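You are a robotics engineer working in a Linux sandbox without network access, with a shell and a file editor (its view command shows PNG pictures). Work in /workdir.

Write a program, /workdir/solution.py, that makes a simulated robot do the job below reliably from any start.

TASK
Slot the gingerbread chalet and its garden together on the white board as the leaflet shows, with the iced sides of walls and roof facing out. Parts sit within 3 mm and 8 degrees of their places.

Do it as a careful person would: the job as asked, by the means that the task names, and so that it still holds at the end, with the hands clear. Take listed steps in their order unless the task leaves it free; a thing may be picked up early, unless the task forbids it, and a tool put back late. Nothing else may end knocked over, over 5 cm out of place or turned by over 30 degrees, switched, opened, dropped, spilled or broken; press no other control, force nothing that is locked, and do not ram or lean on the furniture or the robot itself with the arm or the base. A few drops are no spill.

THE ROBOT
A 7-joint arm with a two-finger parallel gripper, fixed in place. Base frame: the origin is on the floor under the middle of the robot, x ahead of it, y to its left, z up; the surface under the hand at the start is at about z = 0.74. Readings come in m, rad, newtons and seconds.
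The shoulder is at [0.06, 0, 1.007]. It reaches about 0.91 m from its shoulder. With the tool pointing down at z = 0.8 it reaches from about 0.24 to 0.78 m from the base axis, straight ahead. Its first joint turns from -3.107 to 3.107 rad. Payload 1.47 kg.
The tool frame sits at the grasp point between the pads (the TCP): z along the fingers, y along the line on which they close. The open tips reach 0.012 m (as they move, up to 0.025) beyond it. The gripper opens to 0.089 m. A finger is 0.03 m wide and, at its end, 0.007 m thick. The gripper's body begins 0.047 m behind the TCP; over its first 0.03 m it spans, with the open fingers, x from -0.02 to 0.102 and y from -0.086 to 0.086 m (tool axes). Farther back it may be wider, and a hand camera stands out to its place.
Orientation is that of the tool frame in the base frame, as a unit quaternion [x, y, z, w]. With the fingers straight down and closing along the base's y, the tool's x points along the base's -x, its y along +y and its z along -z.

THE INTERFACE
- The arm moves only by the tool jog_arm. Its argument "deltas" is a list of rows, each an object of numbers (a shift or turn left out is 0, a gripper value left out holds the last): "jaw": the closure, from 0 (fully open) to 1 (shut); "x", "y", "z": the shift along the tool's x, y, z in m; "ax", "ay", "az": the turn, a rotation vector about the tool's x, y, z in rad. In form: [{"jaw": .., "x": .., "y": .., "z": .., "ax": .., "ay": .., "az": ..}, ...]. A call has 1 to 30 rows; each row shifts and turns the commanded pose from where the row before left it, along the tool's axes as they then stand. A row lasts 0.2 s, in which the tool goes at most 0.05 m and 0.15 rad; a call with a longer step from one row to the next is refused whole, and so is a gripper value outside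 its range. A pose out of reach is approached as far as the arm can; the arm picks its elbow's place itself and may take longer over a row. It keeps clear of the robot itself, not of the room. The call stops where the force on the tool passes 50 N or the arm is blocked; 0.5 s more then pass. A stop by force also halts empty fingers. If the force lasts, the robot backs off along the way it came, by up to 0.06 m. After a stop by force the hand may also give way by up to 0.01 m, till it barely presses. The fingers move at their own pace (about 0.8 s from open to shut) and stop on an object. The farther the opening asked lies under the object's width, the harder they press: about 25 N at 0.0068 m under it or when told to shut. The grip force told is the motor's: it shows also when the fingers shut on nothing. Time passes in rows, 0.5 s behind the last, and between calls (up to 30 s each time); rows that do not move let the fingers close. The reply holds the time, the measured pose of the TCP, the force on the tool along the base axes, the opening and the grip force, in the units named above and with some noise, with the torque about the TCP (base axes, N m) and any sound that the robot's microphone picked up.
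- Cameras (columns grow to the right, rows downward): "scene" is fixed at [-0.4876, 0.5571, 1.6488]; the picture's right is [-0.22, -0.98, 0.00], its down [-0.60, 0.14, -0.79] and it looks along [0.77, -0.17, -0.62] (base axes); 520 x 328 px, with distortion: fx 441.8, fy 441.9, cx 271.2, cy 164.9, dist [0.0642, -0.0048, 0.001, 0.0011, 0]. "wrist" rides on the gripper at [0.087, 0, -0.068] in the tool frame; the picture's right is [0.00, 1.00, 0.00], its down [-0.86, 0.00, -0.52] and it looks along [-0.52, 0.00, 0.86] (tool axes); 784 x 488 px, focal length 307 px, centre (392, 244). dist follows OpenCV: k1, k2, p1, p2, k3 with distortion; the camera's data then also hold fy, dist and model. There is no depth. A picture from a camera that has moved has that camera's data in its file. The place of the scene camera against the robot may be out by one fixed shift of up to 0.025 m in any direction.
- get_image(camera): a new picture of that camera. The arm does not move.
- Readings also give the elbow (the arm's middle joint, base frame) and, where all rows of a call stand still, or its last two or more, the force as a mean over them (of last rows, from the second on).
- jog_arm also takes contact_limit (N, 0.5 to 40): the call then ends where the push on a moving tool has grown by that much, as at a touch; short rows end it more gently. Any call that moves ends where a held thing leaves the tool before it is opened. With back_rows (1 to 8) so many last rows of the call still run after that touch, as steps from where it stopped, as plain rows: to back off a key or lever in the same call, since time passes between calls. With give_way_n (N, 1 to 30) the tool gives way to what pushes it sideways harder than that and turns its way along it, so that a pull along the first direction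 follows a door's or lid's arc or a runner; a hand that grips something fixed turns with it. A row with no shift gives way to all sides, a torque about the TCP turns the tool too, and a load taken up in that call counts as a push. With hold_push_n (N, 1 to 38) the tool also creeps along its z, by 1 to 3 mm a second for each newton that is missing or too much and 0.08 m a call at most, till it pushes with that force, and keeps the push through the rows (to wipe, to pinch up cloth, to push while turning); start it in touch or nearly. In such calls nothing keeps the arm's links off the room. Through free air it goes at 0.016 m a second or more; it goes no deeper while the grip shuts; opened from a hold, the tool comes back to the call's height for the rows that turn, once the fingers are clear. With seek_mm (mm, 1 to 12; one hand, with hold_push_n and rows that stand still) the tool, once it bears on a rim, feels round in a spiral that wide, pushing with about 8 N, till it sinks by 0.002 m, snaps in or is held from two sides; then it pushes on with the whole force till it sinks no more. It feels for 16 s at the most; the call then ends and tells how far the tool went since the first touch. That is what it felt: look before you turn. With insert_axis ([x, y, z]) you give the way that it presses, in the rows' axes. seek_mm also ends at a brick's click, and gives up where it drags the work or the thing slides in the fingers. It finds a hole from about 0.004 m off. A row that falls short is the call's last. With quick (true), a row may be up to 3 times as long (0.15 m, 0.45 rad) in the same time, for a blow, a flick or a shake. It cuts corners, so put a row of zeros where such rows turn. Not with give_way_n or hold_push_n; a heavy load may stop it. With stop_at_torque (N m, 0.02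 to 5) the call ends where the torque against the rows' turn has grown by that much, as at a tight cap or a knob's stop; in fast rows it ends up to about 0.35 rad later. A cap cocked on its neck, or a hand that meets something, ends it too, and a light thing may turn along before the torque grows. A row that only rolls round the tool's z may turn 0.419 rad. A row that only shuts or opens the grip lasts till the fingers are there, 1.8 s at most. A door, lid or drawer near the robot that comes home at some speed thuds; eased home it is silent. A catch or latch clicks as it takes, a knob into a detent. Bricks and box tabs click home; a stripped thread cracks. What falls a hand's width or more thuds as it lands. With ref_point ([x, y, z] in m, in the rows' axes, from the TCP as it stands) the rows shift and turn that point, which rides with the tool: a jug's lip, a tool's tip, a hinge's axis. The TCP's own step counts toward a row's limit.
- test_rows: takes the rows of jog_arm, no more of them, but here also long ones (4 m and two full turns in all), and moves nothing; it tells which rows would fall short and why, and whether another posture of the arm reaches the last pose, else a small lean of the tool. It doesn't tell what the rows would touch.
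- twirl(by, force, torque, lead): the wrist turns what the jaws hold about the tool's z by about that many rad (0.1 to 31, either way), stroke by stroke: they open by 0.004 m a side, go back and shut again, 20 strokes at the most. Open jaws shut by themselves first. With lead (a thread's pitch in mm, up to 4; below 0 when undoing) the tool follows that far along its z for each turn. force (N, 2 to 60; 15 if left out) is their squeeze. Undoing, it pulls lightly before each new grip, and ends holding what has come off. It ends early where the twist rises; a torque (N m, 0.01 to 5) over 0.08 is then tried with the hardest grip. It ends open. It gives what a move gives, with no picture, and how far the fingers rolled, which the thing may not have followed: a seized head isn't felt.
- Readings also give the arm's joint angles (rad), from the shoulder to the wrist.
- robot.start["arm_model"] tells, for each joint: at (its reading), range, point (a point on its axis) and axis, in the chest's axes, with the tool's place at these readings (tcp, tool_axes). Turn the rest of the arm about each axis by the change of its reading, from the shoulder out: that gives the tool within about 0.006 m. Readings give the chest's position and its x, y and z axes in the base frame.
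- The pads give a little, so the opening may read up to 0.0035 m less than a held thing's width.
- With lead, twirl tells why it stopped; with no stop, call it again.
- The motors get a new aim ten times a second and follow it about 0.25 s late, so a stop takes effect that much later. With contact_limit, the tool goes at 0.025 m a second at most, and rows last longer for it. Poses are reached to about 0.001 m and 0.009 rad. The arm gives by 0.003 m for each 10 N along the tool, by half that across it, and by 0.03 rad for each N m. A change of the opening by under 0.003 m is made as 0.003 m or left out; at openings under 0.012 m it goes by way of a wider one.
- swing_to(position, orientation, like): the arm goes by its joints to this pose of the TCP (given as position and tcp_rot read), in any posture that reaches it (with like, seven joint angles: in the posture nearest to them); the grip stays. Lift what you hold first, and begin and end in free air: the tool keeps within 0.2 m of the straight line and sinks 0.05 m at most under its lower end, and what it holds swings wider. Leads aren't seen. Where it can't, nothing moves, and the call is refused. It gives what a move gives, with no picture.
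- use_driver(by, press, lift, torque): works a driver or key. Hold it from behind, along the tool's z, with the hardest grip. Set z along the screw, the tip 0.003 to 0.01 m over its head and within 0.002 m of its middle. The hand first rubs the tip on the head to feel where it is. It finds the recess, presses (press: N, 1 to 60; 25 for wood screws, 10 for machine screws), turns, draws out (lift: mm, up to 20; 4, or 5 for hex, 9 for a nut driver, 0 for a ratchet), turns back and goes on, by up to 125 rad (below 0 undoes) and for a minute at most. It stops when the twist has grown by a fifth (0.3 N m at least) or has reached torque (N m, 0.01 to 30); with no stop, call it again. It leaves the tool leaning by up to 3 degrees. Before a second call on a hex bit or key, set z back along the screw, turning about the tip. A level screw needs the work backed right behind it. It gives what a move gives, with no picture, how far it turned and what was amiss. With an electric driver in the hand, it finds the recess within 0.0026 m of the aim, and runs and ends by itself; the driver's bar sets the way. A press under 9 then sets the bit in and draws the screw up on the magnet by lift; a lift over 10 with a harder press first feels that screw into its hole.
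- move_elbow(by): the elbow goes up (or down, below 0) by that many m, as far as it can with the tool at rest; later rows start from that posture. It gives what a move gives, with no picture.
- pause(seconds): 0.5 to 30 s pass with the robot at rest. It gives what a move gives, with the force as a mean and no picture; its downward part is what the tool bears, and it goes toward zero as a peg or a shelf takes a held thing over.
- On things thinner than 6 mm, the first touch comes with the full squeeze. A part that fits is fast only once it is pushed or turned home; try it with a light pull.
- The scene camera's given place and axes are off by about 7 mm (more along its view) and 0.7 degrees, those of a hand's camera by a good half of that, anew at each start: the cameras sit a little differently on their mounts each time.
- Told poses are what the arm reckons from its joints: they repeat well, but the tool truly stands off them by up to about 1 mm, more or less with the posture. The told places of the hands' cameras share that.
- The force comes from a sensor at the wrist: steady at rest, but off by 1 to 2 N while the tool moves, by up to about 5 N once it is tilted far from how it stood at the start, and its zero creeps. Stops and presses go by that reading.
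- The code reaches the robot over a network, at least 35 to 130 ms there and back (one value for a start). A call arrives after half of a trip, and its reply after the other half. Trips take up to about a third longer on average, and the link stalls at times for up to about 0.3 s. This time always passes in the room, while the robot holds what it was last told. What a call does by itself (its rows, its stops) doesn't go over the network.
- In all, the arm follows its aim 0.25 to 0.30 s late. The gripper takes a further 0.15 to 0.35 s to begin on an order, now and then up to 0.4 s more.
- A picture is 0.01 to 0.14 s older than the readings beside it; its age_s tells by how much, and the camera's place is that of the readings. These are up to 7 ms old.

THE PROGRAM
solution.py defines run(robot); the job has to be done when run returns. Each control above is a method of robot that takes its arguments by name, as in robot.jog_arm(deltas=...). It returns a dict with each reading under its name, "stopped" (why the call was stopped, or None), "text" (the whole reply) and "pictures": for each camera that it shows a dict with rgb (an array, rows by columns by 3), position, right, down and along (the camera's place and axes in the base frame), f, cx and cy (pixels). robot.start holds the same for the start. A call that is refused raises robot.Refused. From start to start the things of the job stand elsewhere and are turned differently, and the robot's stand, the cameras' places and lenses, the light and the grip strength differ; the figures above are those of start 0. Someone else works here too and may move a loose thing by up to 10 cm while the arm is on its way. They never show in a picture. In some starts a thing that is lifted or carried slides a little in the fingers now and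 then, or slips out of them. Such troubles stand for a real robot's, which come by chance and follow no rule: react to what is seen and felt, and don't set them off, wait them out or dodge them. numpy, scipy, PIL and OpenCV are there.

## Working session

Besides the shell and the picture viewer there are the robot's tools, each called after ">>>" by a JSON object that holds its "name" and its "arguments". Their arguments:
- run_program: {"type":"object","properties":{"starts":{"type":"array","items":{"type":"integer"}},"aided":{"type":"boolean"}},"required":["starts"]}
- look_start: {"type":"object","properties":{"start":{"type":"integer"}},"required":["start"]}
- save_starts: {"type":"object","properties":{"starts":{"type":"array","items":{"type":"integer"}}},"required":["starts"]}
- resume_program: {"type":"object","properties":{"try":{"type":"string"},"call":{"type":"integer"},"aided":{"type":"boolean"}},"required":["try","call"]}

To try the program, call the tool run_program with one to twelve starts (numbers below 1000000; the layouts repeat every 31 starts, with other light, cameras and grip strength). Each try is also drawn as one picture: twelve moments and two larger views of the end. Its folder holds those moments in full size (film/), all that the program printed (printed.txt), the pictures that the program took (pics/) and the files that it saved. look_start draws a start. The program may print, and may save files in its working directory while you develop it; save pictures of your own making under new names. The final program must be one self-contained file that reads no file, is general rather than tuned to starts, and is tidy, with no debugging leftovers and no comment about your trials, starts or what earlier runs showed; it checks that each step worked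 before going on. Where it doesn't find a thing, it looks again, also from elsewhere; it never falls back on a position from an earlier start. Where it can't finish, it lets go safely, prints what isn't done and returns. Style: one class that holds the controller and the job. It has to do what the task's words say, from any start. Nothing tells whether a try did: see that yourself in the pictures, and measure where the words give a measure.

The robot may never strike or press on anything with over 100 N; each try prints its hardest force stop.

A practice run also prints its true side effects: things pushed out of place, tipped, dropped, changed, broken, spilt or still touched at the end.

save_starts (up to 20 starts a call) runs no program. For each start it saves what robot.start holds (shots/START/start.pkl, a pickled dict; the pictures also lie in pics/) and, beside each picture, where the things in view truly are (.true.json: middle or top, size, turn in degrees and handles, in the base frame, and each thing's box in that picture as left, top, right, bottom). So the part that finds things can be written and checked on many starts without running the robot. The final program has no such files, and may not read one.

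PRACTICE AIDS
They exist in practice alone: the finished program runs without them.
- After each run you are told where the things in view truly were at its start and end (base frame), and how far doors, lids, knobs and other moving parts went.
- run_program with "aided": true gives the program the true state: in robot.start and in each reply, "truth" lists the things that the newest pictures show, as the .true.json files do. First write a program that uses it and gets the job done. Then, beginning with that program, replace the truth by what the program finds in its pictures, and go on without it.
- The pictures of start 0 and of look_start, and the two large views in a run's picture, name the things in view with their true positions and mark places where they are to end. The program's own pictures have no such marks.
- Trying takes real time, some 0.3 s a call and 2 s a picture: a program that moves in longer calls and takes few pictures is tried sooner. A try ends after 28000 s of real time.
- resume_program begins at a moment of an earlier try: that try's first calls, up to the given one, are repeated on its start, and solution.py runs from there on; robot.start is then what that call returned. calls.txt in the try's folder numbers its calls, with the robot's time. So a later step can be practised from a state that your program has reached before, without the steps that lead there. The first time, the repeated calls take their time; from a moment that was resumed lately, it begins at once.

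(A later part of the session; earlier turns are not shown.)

```bash
cd /workdir && cat src/20_look.py src/30_plan.py
```

```text
    # ------------------------------------------------------------------ seeing

    @staticmethod
    def told_camera(picture):
        u, _, v = np.linalg.svd(np.c_[picture["right"], picture["down"], picture["along"]])
        return pose(picture["position"], u @ v)

    def look(self):
        reply = self.robot.get_image(camera="wrist")
        self.truth = reply.get('truth')  #DEV
        picture = reply["pictures"]["wrist"]
        self.note_tool(self.told_camera(picture) @ inv(self.mount))
        view = make_view(picture, self.tool @ self.mount @ self.mount_error, self.tool, self.opening)
        if self.white is None:
            self.white = white_of(view)
        self.shots = getattr(self, 'shots', 0) + 1  #DEV
        __import__('pickle').dump(dict(rgb=view.rgb, f=view.f, cx=view.centre[0], cy=view.centre[1], camera=view.camera, tool=self.tool, opening=self.opening, white=self.white, truth=self.truth, things=[(t.kind, t.pose, t is self.held, t.base and t.base.kind) for t in self.things]), open(f'view{self.shots:03d}.pkl', 'wb'))  #DEV
        self.log('view', self.shots)  #DEV
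        return read_colours(view, self.white)

    def look_at(self, point, distance, turn, tilt):
        """A view of the point from that far; tilt 0 keeps the tool upright, more tilt looks further outward."""
        R = downward(azimuth(point) + turn) @ rot(0, tilt, 0)
        goal = within_reach(pose(point - distance * R @ self.mount[:3, 2] - R @ self.mount[:3, 3], R))
        self.travel(goal)
        return self.look()

    def close_views(self, point):
        """Views of a place from both sides and from the robot's side."""
        near = radius_of(point) < 0.42
        return [self.look_at(point, 0.26, turn, tilt)
                for turn, tilt in ((PI / 2, 0.1), (PI, 0.0 if near else 1.0), (1.5 * PI, 0.1))]

    def group(self, thing):
        """The thing with all that is slotted together with it; the rack or board comes last."""
        root = thing.base or thing
        return [t for t in self.things if t.base is root] + [root]

    def shift(self, things, change):
        for thing in things:
            thing.pose = change @ thing.pose

    def sight_board(self):
        """The board's rough place, from the fixed camera or else from a sweep of the wrist camera."""
        centre = polar(0, 0, self.table)
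        for az in (None, -1.0, -0.3, 0.4, 1.1, 1.8):
            views = [] if az is None else [self.look_at(polar(az, 0.45, self.table), 0.45, PI, 0.45)]
            picture = self.robot.get_image(camera="scene")["pictures"]["scene"]
            self.white = None
            for view in [make_view(picture, self.told_camera(picture))] + views:
                found = detect([resting("board")], [read_colours(view, white_of(view))], centre, 0.75, [], 4, 0.01)
                if found and found[0][0] > LEAST_MERIT["board"]:
                    return found[0][1][:3, 3]
        raise Trouble("the board is not in sight")

    def find_board(self):
        """Looks at the board from above and tells its front from its back by the slots."""
        place = self.sight_board()
        view = self.look_at(place, 0.30, PI, 0.2)
        layout = [resting("board")]
        found = detect(layout, [view], place, 0.15, [], 3, 0.01)
        if not found or found[0][0] < LEAST_MERIT["board"]:
            raise Trouble("the board is not where it was seen")
        ways = [found[0][1] @ layout[0].pose @ pose(R=rot(0, 0, yaw)) for yaw in (0, PI)]
        self.log('board', found[0][0], [round(slot_darkness(M, view), 2) for M in ways])  #DEV
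        self.board = thing_of("board", max(ways, key=lambda M: slot_darkness(M, view)))
        self.things = [self.board]
        return view

    def calibrate(self, views):
        """Finds how the camera really sits on the hand from the views that show the board."""
        sightings = []
        for view in views:
            fit = fit_edges([self.board], self.board.pose, [view], [0.012] * 3 + [0.02] * 3,
                            [0.02, 0.014, 0.007, 0.003, MM])
            fit = fit_edges(moved([self.board], fit.change), fit.frame, [view], [0.02] * 3 + [0.05] * 3, [MM, MM])
            fit.seen = inv(view.camera) @ fit.frame
            if fit.count > 120 and fit.support > 0.6:
                sightings.append((view.camera, fit))
        if len(sightings) < 4:
            raise Trouble("too few views show the board")
        error, board, misfit = hand_eye(sightings, self.board.pose)
        self.log('calibrated', untwist(error) * 1000, misfit)  #DEV
        if np.median(misfit) > 2.5:
            raise Trouble("the views of the board disagree")
        self.mount_error = self.mount_error @ error
        for view in views:
            view.camera = view.camera @ error
        self.board.pose = board
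        self.table = board[2, 3] - 16.5 * MM

    def survey(self):
        """Calibrates the camera and finds all the parts."""
        views = [self.find_board()]
        centre = self.board.pose[:3, 3]
        az = azimuth(centre)
        for point, distance, turn, tilt in ((centre, 0.24, 1.5 * PI, 0.0),
                                            (polar(az - 0.4, 0.52, self.table), 0.38, 1.5 * PI, 0.45),
                                            (polar(az - 0.75, 0.50, self.table), 0.38, PI, 0.55),
                                            (centre, 0.24, PI / 2, 0.45),
                                            (polar(az + 0.35, 0.52, self.table), 0.38, PI / 2, 0.45),
                                            (polar(az + 0.65, 0.48, self.table), 0.38, PI, 0.55),
                                            (polar(az - 0.1, 0.60, self.table), 0.38, PI, 0.7)):
            views.append(self.look_at(point, distance, turn, tilt))
        self.calibrate(views)
        self.missing = [new_group(kind) for kind in KIT]
        self.search(views, centre, 0.65)
        self.sweep()
        self.read_icing(views)
        for t in self.things: self.log(t.kind, middle(t), self.versus(t))  #DEV

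    def candidates(self, group, views, centre, radius):
        """Where the views suggest that a missing group is: (merit, its things), the best first."""
        kind, found = group[-1].kind, []
        rise = 3 * MM if kind in SMALL else 0.0
        keep = 4 if len(group) > 1 else 14 if radius > 0.2 else 6
        for layout in layouts(group):
            for score, frame in detect(layout, views, np.r_[centre[:2], self.table + rise], radius, self.things,
                                       keep, 1.5 * MM + 1.5 * rise):
                things = moved(layout, frame)
                if not any(t.kind == kind and norm(middle(t) - middle(things[-1])) < 0.028 for t in self.things):
                    found.append((score / LEAST_MERIT[kind], things))
        return sorted(found, key=lambda entry: -entry[0])

    def search(self, views, centre, radius, second_looks=3):
        """Searches the views for the missing things; doubtful sightings and small parts get a closer look."""
        for group in list(self.missing):
            kind, tried = group[-1].kind, []
            for score, things in self.candidates(group, views, centre, radius):
                place = middle(things[-1])
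                if score < 0.35 or len(tried) >= second_looks:
                    break
                if any(norm(place - other) < 0.04 for other in tried):
                    continue
                self.log('search', kind, score, place)  #DEV
                if score < 1.25 or kind in SMALL:
                    tried.append(place)
                    score, things = (self.candidates(group, self.close_views(place), place, 0.06) + [(0, None)])[0]
                    self.log('  close', score)  #DEV
                if score > 1:
                    self.shift(group, things[-1].pose @ inv(group[-1].pose))
                    self.things += group
                    self.missing = without(self.missing, [group])
                    break

    def sweep(self):
        """Looks over the whole table, piece by piece, as long as something is missing."""
        az = azimuth(self.board.pose[:3, 3])
        for offset, (radius, tilt) in itertools.product((-0.4, 0.1, -0.9, 0.6, 1.1, -1.4), ((0.7, 0.9), (0.36, 0.3))):
            if not self.missing:
                return
            point = polar(az + offset, radius, self.table)
            self.search([self.look_at(point, 0.33, PI + side, tilt) for side in (-0.4, 0.4)], point, 0.3, 1)

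    def read_icing(self, views):
        """Turns each wall and gable, as it is known, so that its iced face is on its -y side."""
        unread = [t for t in self.things if t.kind in ICED]
        for aside in (None, 0.09, -0.09):
            if aside is not None and unread:
                rack = unread[0].base.pose
                turn = (np.arctan2(rack[1, 1], rack[0, 1]) - azimuth(rack[:3, 3]) - PI / 2) % PI + PI / 2
                views = [self.look_at(apply(rack, [aside, 0, 0.02]), 0.3, turn, -0.15)]
            for part in list(unread):
                side = iced_side(part, views, without(self.things, [part]))
                self.log('icing', part.kind, side, [np.round(icing_on(part, s, views, without(self.things, [part])), 1) for s in (-1, 1)])  #DEV
                if side:
                    part.pose = part.pose @ pose(R=rot(0, 0, PI * (side > 0)))
                    unread = without(unread, [part])

    def track(self, thing, view):
        """Refines where a thing is, with its group; False if the view doesn't show it near there."""
        group = self.group(thing)
        others = without(self.things, group)
        frame, fits = pose(middle(group[-1])), []
        for reach in (5 * MM, 14 * MM):
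            fits.append(fit_edges(group, frame, [view], [reach / 2, reach / 2, 0.7 * MM, 0.003, 0.003, 6 * reach],
                                  [reach, reach / 2, 2 * MM, MM], others))
            if fits[-1].support > 0.75:
                break
        fit = max(fits, key=lambda f: f.support)
        score = merit(moved(group, fit.change), [discounting(view, others)], others, fit) / LEAST_MERIT[group[-1].kind]
        self.log('track', group[-1].kind, untwist(inv(frame) @ fit.frame) * 1000, fit.count, fit.support, score)  #DEV
        if (fit.support < 0.5 or score < 0.6) and (fit.support < 0.68 or fit.count < 300):
            return False
        self.shift(group, fit.change)
        return True

    def relocate(self, thing):
        """Counts a thing that is no longer where it was as missing and looks for it."""
        group = self.group(thing)
        place = np.r_[middle(group[-1])[:2], self.table]
        self.things = without(self.things, group)
        self.missing.append(group)
        self.search(self.close_views(place), place, 0.15)
        self.sweep()

    def measure_grip(self, view):
        """Refines how the held part sits in the fingers, in which it may have slid or turned."""
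        part, others = self.held, without(self.things, [self.held])
        frame = self.tool @ pose(UP * (tip_length(self.opening) - 0.008))

        def fit(start, spread, widths):
            model = thing_of(part.kind, frame @ start @ inv(frame) @ self.tool @ self.taken)
            found = fit_edges([model], frame @ start, [view], spread, widths, others, 0.4 * MM)
            return Record(pose=found.change @ model.pose, score=found.support + found.crosswise, f=found)

        best = fit(np.eye(4), [0.8 * MM, 0.7 * MM, 0.6 * MM, 0.008, 0.006, 0.008], [2 * MM, MM, MM])
        self.log('grip', untwist(inv(frame) @ best.f.frame) * 1000, best.f.count, best.f.support, best.f.crosswise, best.f.swell * 1000)  #DEV
        if best.score < 1.55:
            slid = max((fit(twist([x, 0, z, 0, pitch, 0]), [3 * MM, 0.7 * MM, 3 * MM, 0.008, 0.05, 0.008],
                            [4 * MM, 2 * MM, MM, MM])
                        for x, z, pitch in itertools.product((0, -0.005, 0.005), (0, -0.005, 0.006), (0, -0.1, 0.1))),
                       key=lambda f: f.score)
            self.log('  slid?', untwist(inv(frame) @ slid.f.frame) * 1000, slid.f.support, slid.f.crosswise, slid.f.swell * 1000)  #DEV
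            if slid.score > best.score + 0.2:
                best, self.taken = slid, inv(self.tool) @ slid.pose
        part.pose, self.grip = best.pose, inv(self.tool) @ best.pose

    def measure_seat(self, view, kind, base, place):
        """Where a seat of the board or rack is, going by the parts that carry a part of this kind."""
        if not self.track(base, view):
            raise Astray(base)
        frame = base.pose @ place
        carriers = [t for t in self.things if t.base is base and t.kind == HANDLING[kind].carrier
                    and norm(t.pose[:3, 3] - frame[:3, 3]) < 0.11]
        if not carriers:
            return frame
        fit = fit_edges(carriers, frame, [view], [0.5 * MM] * 3 + [0.004] * 3, [1.5 * MM, MM],
                        without(self.things, carriers))
        self.log('anchor', untwist(inv(frame) @ fit.frame) * 1000, fit.count, fit.support)  #DEV
        return fit.frame

    def misfit(self, part, frame, views):
        """How a part is off its seat at this frame, or None if the views don't show it there."""
        way, others = HANDLING[part.kind], without(self.things, [part])
        starts = [lifted(frame, height) for height in np.arange(0, way.guided + 3 * MM, 3 * MM)]
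        fits = [fit_edges([thing_of(part.kind, M)], M, views, [MM, MM, 2 * MM, 0.03, 0.03, 0.015],
                          [3 * MM, 2 * MM, MM], others) for M in starts]
        fit = max(fits, key=lambda f: f.support)
        self.log('  misfit', part.kind, untwist(inv(frame) @ fit.frame) * 1000, fit.count, [round(float(f.support), 2) for f in fits], self.versus(thing_of(part.kind, frame)))  #DEV
        return untwist(inv(frame) @ fit.frame) if fit.support > 0.55 else None

    # ------------------------------------------------------------------ planning

    def clear_area(self):
        """The outline of the area between the robot and the things, where nothing unknown stands."""
        return cv2.convexHull(np.vstack([cloud(self.things)[::5], SHOULDER])[:, :2].astype(np.float32))

    def crowding(self, M, opening, points, axis, least):
        """A cost for the hand's nearness to the points as it comes along the axis; infinite if it won't fit."""
        low = hand_corners(M, opening)[:, 2] - self.table
        if low.min() < 0.5 * MM or low[16:].min() < 4 * MM:
            return np.inf
        gap = 1.0
        for back in (0, 0.015, 0.04):
            gap = min(gap, clearance(shifted(M, axis * back), opening, points))
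            if gap < least:
                return np.inf
        return (max(0.0, 4 * MM - gap) / (2 * MM)) ** 2

    def plan(self, part, base, seats):
        """The best way to take the part to one of the seats of the board or rack, or None."""
        way, area = HANDLING[part.kind], self.clear_area()
        opening = way.width + 2 * ROOM
        around, scene = cloud(self.things), cloud(without(self.things, [part]))
        around = around[norm(around - middle(part)) < 0.18]
        turns = [np.eye(3)] if part.kind in ICED else spins(part.kind)[::2 if part.kind == "toadstool" else 1]
        ends = [(place, pose(R=turn), frame, scene[(norm(scene - frame[:3, 3]) < 0.2) & (scene[:, 2] > frame[2, 3] - 0.04)])
                for place in seats for frame in [base.pose @ place] for turn in turns]
        best, least_rest = Record(cost=np.inf), 0.0
        options = [(cost + strain(M) + trespass(M, area), M) for cost, M in grips(part)]
        for cost, take in sorted(options, key=lambda option: option[0]):
            if cost + least_rest >= best.cost:
                break
            cost += self.crowding(take, opening, around, UP, MM)
            if cost >= best.cost:
                continue
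            grip = inv(take) @ part.pose
            puts = [frame @ turn @ inv(grip) for _, turn, frame, _ in ends]
            for total, k in sorted((cost + strain(put) + trespass(put, area), k) for k, put in enumerate(puts)):
                place, turn, frame, near = ends[k]
                if total + least_rest >= best.cost:
                    break
                for short in np.arange(0, way.short + MM / 2, MM):
                    rest = self.crowding(shifted(puts[k], frame[:3, 2] * short), opening, near, frame[:3, 2], 0.4 * MM)
                    if rest < np.inf:
                        rest = min(rest, 1.5) + 2.5 * short / way.entry
                        if total + rest < best.cost:
                            least_rest = 0.8 * rest if way.short else 0.0
                            best = Record(cost=total + rest, part=part, grip=grip, base=base, seat=place, turn=turn,
                                          short=short)
                        break
        return best if best.cost < np.inf else None

    def small_ones_by(self, part, gap):
        """The loose small parts that stand on the part or within the gap of it."""
        return [t for t in without(self.things, [part])
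                if t.kind in SMALL and t.base is None and outline_gap(part, cloud([t])) < gap]

    def fingering(self, part, shift):
        """A pose, leaning outward as little as may be, in which the closed tips rest on the middle of the part."""
        top = np.r_[middle(part)[:2], cloud([part])[:, 2].max()]
        points, options = cloud(without(self.things, [part])), []
        for turn, lean in itertools.product(np.arange(4) * PI / 2, np.radians(np.arange(10, 50, 5))):
            R = part.pose[:3, :3] @ downward(turn)
            R = rot(lean * np.cross(-UP, R[:, 1] * np.sign(R[:, 1] @ level(top - SHOULDER)))) @ R
            tips = hand_corners(pose(R=R), 0.0)[:16]
            M = pose(top - tips[np.argsort(tips[:, 2])[:2]].mean(0), R)
            cost = lean + turn % PI + strain(shifted(M, UP * 0.02))
            if cost < np.inf:
                options.append((cost + sum(self.crowding(shifted(M, share * shift), 0.0, points, UP, 2 * MM)
                                           for share in (0, 0.5, 1)), M))
        cost, M = min(options, key=lambda option: option[0], default=(np.inf, None))
        return M if cost < np.inf else None

    def better_place(self, part, seats):
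        """A shift over the free table after which the part can be taken to one of the seats, or None."""
        start, points = part.pose, cloud(without(self.things, [part]))
        inward, best = unit(level(SHOULDER - middle(part))), (np.inf, None)
        least = min(outline_gap(part, points), 0.008)
        for angle in (0, 0.4, -0.4, 0.8, -0.8, 1.3, -1.3, 2.0, -2.0, PI):
            for distance in np.arange(0.01, 0.125, 0.01):
                shift = distance * rot(0, 0, angle) @ inward
                part.pose = shifted(start, shift)
                if outline_gap(part, points) < least - MM or 15 * distance > best[0]:
                    break
                plan = self.plan(part, self.board, seats) if round(distance / 0.01) % 2 == 0 else None
                part.pose = start
                if plan and plan.cost + 15 * distance < best[0] and self.fingering(part, shift) is not None:
                    best = (plan.cost + 15 * distance, shift)
        part.pose = start
        return best[1]
```

```bash
cd /workdir && cat src/40_job.py; cat build.sh resume.sh lg.sh exp.sh dev.py t8.py
```

```text
    # ------------------------------------------------------------------ handling

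    def clasp(self, part):
        """Closes on a part just hard enough to carry it, since all the parts are soft.

        The fingers land a little differently each time, so they try again rather than ask for more."""
        way = HANDLING[part.kind]
        for attempt in range(14):
            self.set_jaw(way.width - way.pinch - 0.3 * MM * max(0, attempt - (9 if part.kind in ICED else 1)))
            self.log('clasp', self.opening * 1000, self.squeeze, self.force)  #DEV
            if self.squeeze > (2.6 if part.kind in ICED and attempt < 7 else 1.9):
                return
            self.set_jaw(way.width + 2 * ROOM)
        raise Astray(part)

    def check_hold(self):
        if self.squeeze < 0.8 or self.reply["stopped"]:
            self.rest()
            if self.squeeze < 0.8:
                raise Trouble(f"the {self.held.kind} slipped out of the fingers")

    def pick(self, part, grip):
        """Takes a part after measuring it from above and again from close by."""
        self.set_jaw(HANDLING[part.kind].width + 2 * ROOM)
        self.travel(part.pose @ inv(grip))
        for close in (False, True):
            if not self.track(part, self.look()):
                raise Astray(part)
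            self.log('  pick', self.versus(part))  #DEV
            take = part.pose @ inv(grip)
            over = cloud([part])[:, 2].max() - hand_corners(take, self.opening)[:, 2].min() + 0.02
            self.descend(shifted(take, UP * 3 * MM) if close else within_reach(shifted(take, UP * over)))
        self.trim(shifted(take, UP * 3 * MM), 0.5 * MM)
        if self.creep(take, -UP, 1.5, False) > 0.5 * MM:
            self.move(shifted(self.aim, UP * 1.5 * MM))
        self.clasp(part)
        self.grip = self.taken = squared(inv(self.tool) @ part.pose, part.kind)
        self.origin = thing_of(part.kind, part.pose, part.base, part.seat)
        self.held, part.base, part.seat = part, None, None
        if not self.move(shifted(self.aim, UP * 0.018), step=0.004, limit=5):
            self.check_hold()
            raise Trouble(f"the {part.kind} does not come free")
        self.check_hold()

    def insert(self, plan):
        """Feels the held part into its seat, a little to one side or another if it stays on the rim."""
        part, way = self.held, HANDLING[self.held.kind]

        def above(height):
            return lifted(frame, height) @ plan.turn @ inv(self.grip)

        def measure():
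            self.check_hold()
            view = self.look()
            self.measure_grip(view)
            found = self.measure_seat(view, part.kind, plan.base, plan.seat)
            self.log('  held', self.versus(part), 'board', self.versus(plan.base), 'to go', untwist(inv(found @ plan.turn) @ part.pose) * 1000)  #DEV
            return found

        frame = plan.base.pose @ plan.seat
        self.travel(above(way.entry + 0.025))
        frame = measure()
        self.descend(above(way.entry + 0.018))
        for nudge in NUDGES:
            frame = measure()
            axis, across = frame[:3, 2], self.tool[:3, 1]
            frame = shifted(frame, nudge @ [np.cross(axis, across), across])
            self.descend(above(way.entry + 0.005))
            self.trim(above(way.entry + 0.005))
            left = self.creep(above(plan.short - MM), -axis, 1.6) + plan.short - MM
            frame = measure()
            height = apply(inv(frame), part.pose[:3, 3])[2]
            self.log('  DOWN', part.kind, nudge * 1000, left * 1000, height * 1000, 'short', plan.short * 1000)  #DEV
            if height < way.guided:
                return axis
            self.taken = self.grip
            self.move(shifted(self.aim, axis * (way.entry + 0.008 - height)), step=0.004)
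        raise Trouble(f"the {part.kind} does not go in")

    def release(self, axis):
        """Eases off, opens the fingers a little and draws them back."""
        self.move(shifted(self.aim, axis * 0.8 * MM))
        self.set_jaw(HANDLING[self.held.kind].width + 7 * MM)
        self.held = None
        self.move(within_reach(shifted(self.aim, axis * 0.05)), step=0.01, settle=1)

    def press(self, part, frame, height):
        """Pushes a part that sits too high down its seat with the closed fingertips."""
        self.set_jaw(0.0)
        top = lifted(frame, part.shape.points[:, 2].max() + tip_length(0.0))
        goals = [top @ pose(R=downward(turn) @ rot(0, pitch, 0)) for turn in (0, PI) for pitch in (0, -0.2, 0.2)]
        goal = min(goals, key=lambda M: strain(M) + norm(rotvec(inv(self.tool) @ M)))
        start = shifted(goal, frame[:3, 2] * (height + 0.004))
        self.travel(shifted(start, frame[:3, 2] * 0.02))
        self.descend(shifted(start, frame[:3, 2] * 0.02))
        self.descend(start)
        self.trim(start, 0.6 * MM)
        left = self.creep(shifted(goal, -frame[:3, 2] * 2 * MM), -frame[:3, 2], 2.5, False)
        self.log('  PRESSED', left * 1000 - 2)  #DEV
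        self.move(within_reach(shifted(self.aim, frame[:3, 2] * 0.04)), step=0.01, settle=1)

    def secure(self, part):
        """Checks that a part which was let go is down in its seat, and presses it down if not."""
        for _ in range(3):
            view = self.look()
            frame = self.measure_seat(view, part.kind, part.base, part.seat)
            off = self.misfit(part, frame, [view])
            if off is None:
                off = self.misfit(part, frame, self.close_views(middle(part)))
            if off is None:
                part.base = part.seat = None
                raise Astray(part)
            if off[2] < 1.8 * MM and norm(off[3:5]) < 0.04:
                return
            self.press(part, frame, off[2])
        print(f"the {part.kind} may not be fully down")

    def place(self, plan):
        part = self.held
        self.release(self.insert(plan))
        part.base, part.seat = plan.base, plan.seat @ plan.turn
        part.pose = part.base.pose @ part.seat
        self.secure(part)

    def put_back(self):
        """Returns the held part to where it was taken from."""
        part, origin = self.held, self.origin
        if origin.base is not None:
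            self.place(Record(base=origin.base, seat=origin.seat, turn=np.eye(4), short=0.0))
            return
        goal = origin.pose @ inv(self.grip)
        self.travel(goal)
        self.descend(shifted(goal, UP * 6 * MM))
        self.creep(shifted(goal, -UP * 3 * MM), -UP, 1.0, False)
        self.release(UP)

    def drag(self, part, shift):
        """Slides a plank or the beam over the table with the closed fingertips on its top."""
        self.set_jaw(0.0)
        for _ in range(2):
            touch = self.fingering(part, shift)
            if touch is None:
                raise Trouble(f"the {part.kind} is out of reach")
            self.travel(touch)
            if not self.track(part, self.look()):
                raise Astray(part)
        self.descend(shifted(touch, UP * 5 * MM))
        self.trim(shifted(touch, UP * 5 * MM), MM)
        for _ in range(int(np.ceil(norm(shift) / 0.02))):
            if not self.move(shifted(self.aim, UP * 2 * MM)):
                break
            self.creep(pose(np.r_[self.tool[:2, 3], touch[2, 3] - 4 * MM]), -UP, 2.5, False)
            step = shift / np.ceil(norm(shift) / 0.02)
            self.move(shifted(self.aim, step), step=0.005)
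            part.pose = shifted(part.pose, step)
        self.move(within_reach(shifted(self.aim, UP * 0.05)), step=0.02)
        self.relocate(part)

    # ------------------------------------------------------------------ the job

    def seated(self, place):
        """The part that sits at this seat of the board, if any."""
        return next((t for t in self.things if t.base is self.board and norm(t.seat[:3, 3] - place[:3, 3]) < MM
                     and t.kind == next(kind for _, kind, seats in STEPS if any(place is s for s in seats))), None)

    def carry(self, plan):
        """Takes a part to its seat; it stays in the hand if the base has to be found again."""
        self.log('PLAN', plan.part.kind, plan.cost, plan.short * 1000, untwist(plan.grip), plan.base.kind)  #DEV
        self.pick(plan.part, plan.grip)
        try:
            self.place(plan)
        except Astray as astray:
            if self.held is None or astray.thing is not plan.base:
                raise
            self.relocate(plan.base)
            self.place(plan)

    def park(self, part):
        """Stands a small part in the emptied rack of the walls; False if it can't be taken there."""
        for rack in (t for t in self.things if t.kind == "wall_rack"):
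            slots = [s for s in PARKING if all(norm(t.seat[:3, 3] - s[:3, 3]) > 0.03 for t in self.group(rack)[:-1])]
            plan = self.plan(part, rack, slots)
            if plan:
                self.carry(plan)
                return True
        return False

    def advance(self, kind, seats):
        """Puts a part of this kind on one of the seats, or makes way for that."""
        parts = [t for t in self.things if t.kind == kind and t.base is not self.board]
        if not parts:
            self.sweep()
            raise Trouble(f"no {kind} was in sight")
        plans = [self.plan(part, self.board, seats) for part in parts if not self.small_ones_by(part, 3 * MM)]
        plan = min(filter(None, plans), key=lambda p: p.cost, default=None)
        if plan:
            return self.carry(plan)
        for part in parts:
            if any(self.park(small) for small in self.small_ones_by(part, 0.04)):
                return
        for part in parts:
            if kind in SMALL and part.base is None and self.park(part):
                return
            shift = self.better_place(part, seats) if kind in ("plank", "beam") else None
            if shift is not None:
                return self.drag(part, shift)
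        raise Trouble(f"no {kind} can be taken where it is")

    def recover(self, trouble):
        """Empties the hand after a step that went wrong and looks for what is no longer where it was."""
        print(trouble)
        self.log('TROUBLE', trouble)  #DEV
        self.rest()
        self.aim = self.tool.copy()
        part = self.held
        if part is not None and self.squeeze > 0.8:
            self.put_back()
        elif part is not None:
            self.held = None
            self.relocate(part)
        if isinstance(trouble, Astray):
            self.relocate(trouble.thing)

    def do_step(self, kind, seats):
        troubles, trouble = 0, None
        while troubles < 6:
            try:
                if trouble is not None:
                    self.recover(trouble)
                trouble = None
                self.checkpoint()  #DEV
                free = [place for place in seats if self.seated(place) is None]
                if not free:
                    return True
                self.advance(kind, free)
            except (Trouble, self.robot.Refused) as raised:
                troubles, trouble = troubles + 1, raised
        return False

    def build(self):
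        self.take_posture()
        self.set_jaw(0.012)
        self.survey()
        self.assemble()

    def assemble(self):
        for name, kind, seats in STEPS:
            if not self.do_step(kind, seats):
                print(f"not done: the {name}")
                return
        self.travel(self.aim)
        print("done")

    def checkpoint(self):  #DEV
        __import__('pickle').dump({k: v for k, v in vars(self).items() if k not in ('robot', 'reply')}, open(f'state{self.reply["t"]:07.1f}.pkl', 'wb'))  #DEV


def run(robot):
    ChaletBuilder(robot).build()
#!/bin/bash
# ./build.sh = with DEV lines ; ./build.sh final = stripped
cd /workdir
if [ "$1" = final ]; then cat src/*.py | grep -v '#DEV$' > solution.py; else cat src/*.py > solution.py; fi
python3 -c "import ast;ast.parse(open('solution.py').read())" && wc -l solution.py
#!/bin/bash
# ./resume.sh RUN T [epilogue.py] : solution.py = src + state of that run's checkpoint at time T; prints the call number
cd /workdir
python3 - "$@" <<'PY'
import sys,glob,base64,zlib,pickle
run,T=sys.argv[1],float(sys.argv[2])
d=glob.glob(f'runs/{run}*')[0]
f=min(glob.glob(d+'/state*.pkl'),key=lambda f:abs(float(f.split('state')[1][:-4])-T));t=float(f.split('state')[1][:-4])
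st=pickle.load(open(f,'rb'))
for th in st['things']+[x for g in st['missing'] for x in g]+[x for x in [st['origin']] if x]: th.shape=None
blob=base64.b64encode(zlib.compress(pickle.dumps(st))).decode()
calls=[l.split() for l in open(d+'/calls.txt')]
calls=[c for c in calls if c[0].isdigit()]
k=min(range(len(calls)),key=lambda i:abs(float(calls[i][1])-t))
while k+1<len(calls) and calls[k+1][3]=='get_image' and 0: k+=1
src=''.join(open(x).read() for x in sorted(glob.glob('src/*.py')))
src+=f'''

def restored(robot):
    import pickle,zlib,base64
    b=ChaletBuilder.__new__(ChaletBuilder);b.__dict__.update(pickle.loads(zlib.decompress(base64.b64decode("{blob}"))));b.robot=robot
    for t in b.things+[x for g in b.missing for x in g]: t.shape=SHAPES[t.kind]
    b.rest()
    return b
def run(robot):
    restored(robot).assemble()
'''
if len(sys.argv)>3: src+=open(sys.argv[3]).read()
open('solution.py','w').write(src)
print(d,f,'call',calls[k])
PY
#!/bin/bash
# lg.sh RUNGLOB T0 T1 [pattern]
f=$(ls -d /workdir/runs/$1*)/log.txt
awk -v a=$2 -v b=$3 '$1>=a && $1<=b' $f | grep -E "${4:-.}" | sed -E 's/np\.float64//g; s/ +/ /g; s/\[ /[/g' | cut -c1-${W:-150}
#!/bin/bash
cd /workdir; cat src/*.py $1 > solution.py; python3 -c "import ast;ast.parse(open('solution.py').read())"
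import pickle,sys,glob,time
exec(compile(''.join(open(_f).read() for _f in sorted(glob.glob('/workdir/src/*.py'))),'/workdir/solution.py','exec'))
from mont import mont
np.set_printoptions(precision=2,suppress=True,linewidth=170)
def overlay(view,things,s=2,gain=1.3,mask=True,crop=None,others=()):
    im=view.rgb[...,::-1].astype(float)*gain
    if mask: im[~view.seen]+=[40,0,0]
    im=cv2.resize(np.clip(im,0,255).astype(np.uint8),None,fx=s,fy=s,interpolation=cv2.INTER_CUBIC)
    if things:
        p,d,o=visible_edges(view,things,others);u=project(view,p)[0]
        for a,oo in zip(u,norm(o)>0): cv2.circle(im,tuple(np.round(((a+.5)*s-.5)*16).astype(int)),12,(255,255,0) if oo else (255,0,255),-1,cv2.LINE_AA,4)
    if crop is not None:
        c=project(view,apply(things[0].pose,things[0].shape.middle))[0]*s
        im=cv2.getRectSubPix(im,crop,tuple(map(float,np.round(c))))
    return im
KIND={'gingerbread board':'board','gingerbread side wall':'wall','gingerbread gable':'gable','gingerbread roof plank':'plank','sugar ridge beam':'beam','red-dotted fir half':'red_fir','white-dotted fir half':'white_fir','gingerbread chimney':'chimney','marzipan toadstool':'toadstool'}
def T(kind,M): return Record(kind=kind,shape=SHAPES[kind],pose=M)
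def true_things(truth):
    out=[]
    for t in truth:
        k=KIND.get(t['name'])
        if k is None: continue
        R=rot(0,0,np.radians(t['yaw']+(90 if k in('plank','beam') else 0)))
        th=T(k,pose(np.array(t['centre'])-R@SHAPES[k].middle,R));th.tilt=t['tilt'];th.centre=np.array(t['centre']);out.append(th)
    return out
def old(n,x=None):
    P=pickle.load(open('/workdir/runs/'+n+'.pkl','rb'))
    return P
def survey(n):
    d=pickle.load(open(glob.glob(f'/workdir/runs/*_start{n}/survey.pkl')[-1],'rb'))
    th=true_things(d['truth']);B=th[0]
    told=[ChaletBuilder.told_camera(P) for P in d['pics']]
    V=[make_view(P,c,P['tool'],P['opening']) for P,c in zip(d['pics'],told)]
    S=[]
    for v in V:
        r=fit_edges([B],B.pose,[v],[.01]*3+[.02]*3,[.014,.007,.003,.001]);r=fit_edges(moved([B],r.change),r.frame,[v],[.02]*3+[.05]*3,[.001,.001]);r.seen=inv(v.camera)@r.frame
        if r.count>120 and r.support>.6:S.append((v.camera,r))
    X,M,res=hand_eye(S,B.pose)
    for v in V: v.camera=v.camera@X
    d['X']=X;d['res']=res;d['dB']=untwist(inv(B.pose)@M);B.pose=M
    return d,th,V
STARTS=[8,14,33,34,35,38,40,43,47,53]
def old(n):
    P=pickle.load(open('/workdir/runs/'+n+'.pkl','rb'));x=np.load('/workdir/x1.npy');B=T('board',np.load('/workdir/B1.npy'))
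    v=make_view(P,ChaletBuilder.told_camera(P)@twist(x[:6]))
    r=fit_edges([B],v.camera,[v],[.0007]*3+[.002]*3,[.002,.001])
    if r.count>40: v.camera=inv(r.change)@v.camera
    return v
def back(v,uv,z):
    d=v.camera[:3,:3]@np.r_[(np.array(uv)-v.centre)/v.f,1];return v.camera[:3,3]+d*(z-v.camera[2,3])/d[2]
def lying(v,foot,top,z0,z1=None):
    a,b=back(v,foot,z0),back(v,top,z1 or z0);z=unit(b-a);x=unit(np.cross(UP,z));return pose(a,np.c_[x,np.cross(z,x),z])
def refit(t,V,spread=[.003]*3+[.05]*3,widths=[.003,.002,.001,.001],others=()):
    r=fit_edges([t],t.pose,V,spread,widths,others);t.pose=r.frame;return r
def with_racks(th):
    w=[t for t in th if t.kind=='wall'][0];f=[t for t in th if t.kind=='red_fir'][0]
    return th+[T('wall_rack',w.pose@pose([0,.0675,0])),T('fir_rack',f.pose@pose([.145,0,0]))]
def load(run,k):
    d=pickle.load(open(glob.glob(f'/workdir/runs/{run}*/view{k:03d}.pkl')[0],'rb'))
    v=read_colours(make_view(d,d['camera'],d['tool'],d['opening']),d['white'])
    th=[]
    for kind,M,held,base in d['things']:
        t=thing_of(kind,M);t.held=held;t.basekind=base;th.append(t)
    return d,v,th
def show(run,ks,s=2,crop=None,cols=2,model=True,gain=1.3):
    ims=[]
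    for k in ks:
        d,v,th=load(run,k);im=overlay(v,th if model else [],s,gain,mask=False)
        if crop: im=im[int(crop[1]*s):int(crop[3]*s),int(crop[0]*s):int(crop[2]*s)]
        ims.append(im)
    mont(ims,cols,'/workdir/v/a.png',1,labels=list(ks))
# offline planner test on the true layouts
exec(open('/workdir/dev.py').read())
import json
class Dry(ChaletBuilder):
    def log(self,*a): pass
    def checkpoint(self): pass
    def sweep(self): pass
    def carry(self,p):
        take=p.part.pose@inv(p.grip)
        self.line+=('PARK:' if p.base is not self.board else '')+f'{p.part.kind[:2]} {p.cost:.1f}'+(f'/s{p.short*1000:.0f}' if p.short else '')+(f'/p{np.degrees(np.arccos(-take[2,2])):.0f}' if take[2,2]>-.999 else '')+' '
        p.part.base,p.part.seat=p.base,p.seat@p.turn;p.part.pose=p.base.pose@p.part.seat
    def drag(self,part,shift):
        M=self.fingering(part,shift)
        self.line+=f'DRAG:{part.kind[:2]} {norm(shift)*1000:.0f}/l{np.degrees(np.arccos(-M[2,2])):.0f} ';part.pose=shifted(part.pose,shift)
    def recover(self,t): raise RuntimeError(t)
def scene(k):
    t=json.load(open(glob.glob(f'/workdir/shots/{k}/pics/*scene.true.json')[0]))['things']
    th=[]
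    for x in with_racks(true_things(t)):
        y=thing_of(x.kind,x.pose);y.tilt=getattr(x,'tilt',0)
        if y.tilt>45:
            lay=layouts([y])[1][0];y.pose=pose(np.r_[x.centre[:2],.74],x.pose[:3,:3])@lay.pose
        th.append(y)
    for y in th:
        if y.kind in ICED or y.kind.endswith('_fir'):
            y.base=th[-2] if y.kind in ICED else th[-1];y.seat=inv(y.base.pose)@y.pose
    b=Dry.__new__(Dry);b.things=th;b.board=th[0];b.table=.74;b.held=None;b.robot=Record(Refused=KeyError);b.line=f'{k}: '
    return b
if __name__=='__main__':
  for k in map(int,sys.argv[1:]):
    b=scene(k);t0=time.time()
    try:
        for name,kind,seats in STEPS: b.do_step(kind,seats)
    except RuntimeError as e: b.line+='FAIL '+str(e)
    print(b.line,f'[{time.time()-t0:.0f}s]',flush=True)
```

```bash
cd /workdir && for r in 022_start1 022_start6; do ./lg.sh $r 0 2000 'PLAN|clasp' | awk '{ if ($2=="PLAN") printf "\n%s: ", $3; else printf "(%s %s) ", $3, $4 }'; echo; done; ls runs | tail -20
```

```text
wall: (8.0 2.5) (8.0 1.3) (8.0 1.2) (8.0 0.1) (8.0 0.1) (7.6 3.0) 
wall: (8.0 2.0) (8.0 0.8) (8.0 0.6) (8.0 0.6) (8.0 0.1) (7.6 3.5) 
gable: (8.0 2.1) (8.0 0.7) (8.0 0.3) (8.0 0.0) (8.0 0.0) (7.6 3.5) 
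gable: (8.0 1.5) (8.0 0.8) (8.0 0.8) (8.0 0.4) (8.0 0.0) (7.6 3.5) 
plank: (30.0 3.3) 
plank: (30.0 3.2) 
plank: (30.0 2.5) 
toadstool: (25.2 2.0) 
plank: (30.0 3.6) 
beam: (18.1 4.9) 
chimney: (19.2 18.7) 
chimney: 
chimney: 
chimney: 
chimney: 
chimney: 

wall: (8.0 2.3) (8.0 1.1) (8.0 0.4) (8.0 0.1) (8.0 0.1) (8.0 3.7) 
wall: (8.0 1.3) (8.0 0.6) (8.0 0.4) (8.0 0.0) (7.6 4.5) 
gable: (8.0 1.6) (8.0 0.8) (8.0 0.1) (8.0 0.1) (8.0 0.1) (8.0 3.6) 
gable: (8.0 1.4) (8.0 0.9) (8.0 0.0) (8.0 0.2) (8.0 0.1) (8.0 3.0) 
plank: (30.0 3.7) 
plank: (30.4 3.4) 
plank: (30.0 3.5) 
toadstool: (25.2 1.7) (25.2 2.5) 
toadstool: 
plank: (30.0 4.2) 
beam: (18.1 5.4) 
chimney: (20.4 2.3) 
013_start35
013_start38
013_start40
013_start43
013_start47
013_start53
014_start1
015_start1
016_start1
017_start1
017_start20
018_start20
019_start3
019_start5
020_start2
020_start30
021_start1
022_start1
022_start6
023_start1
```

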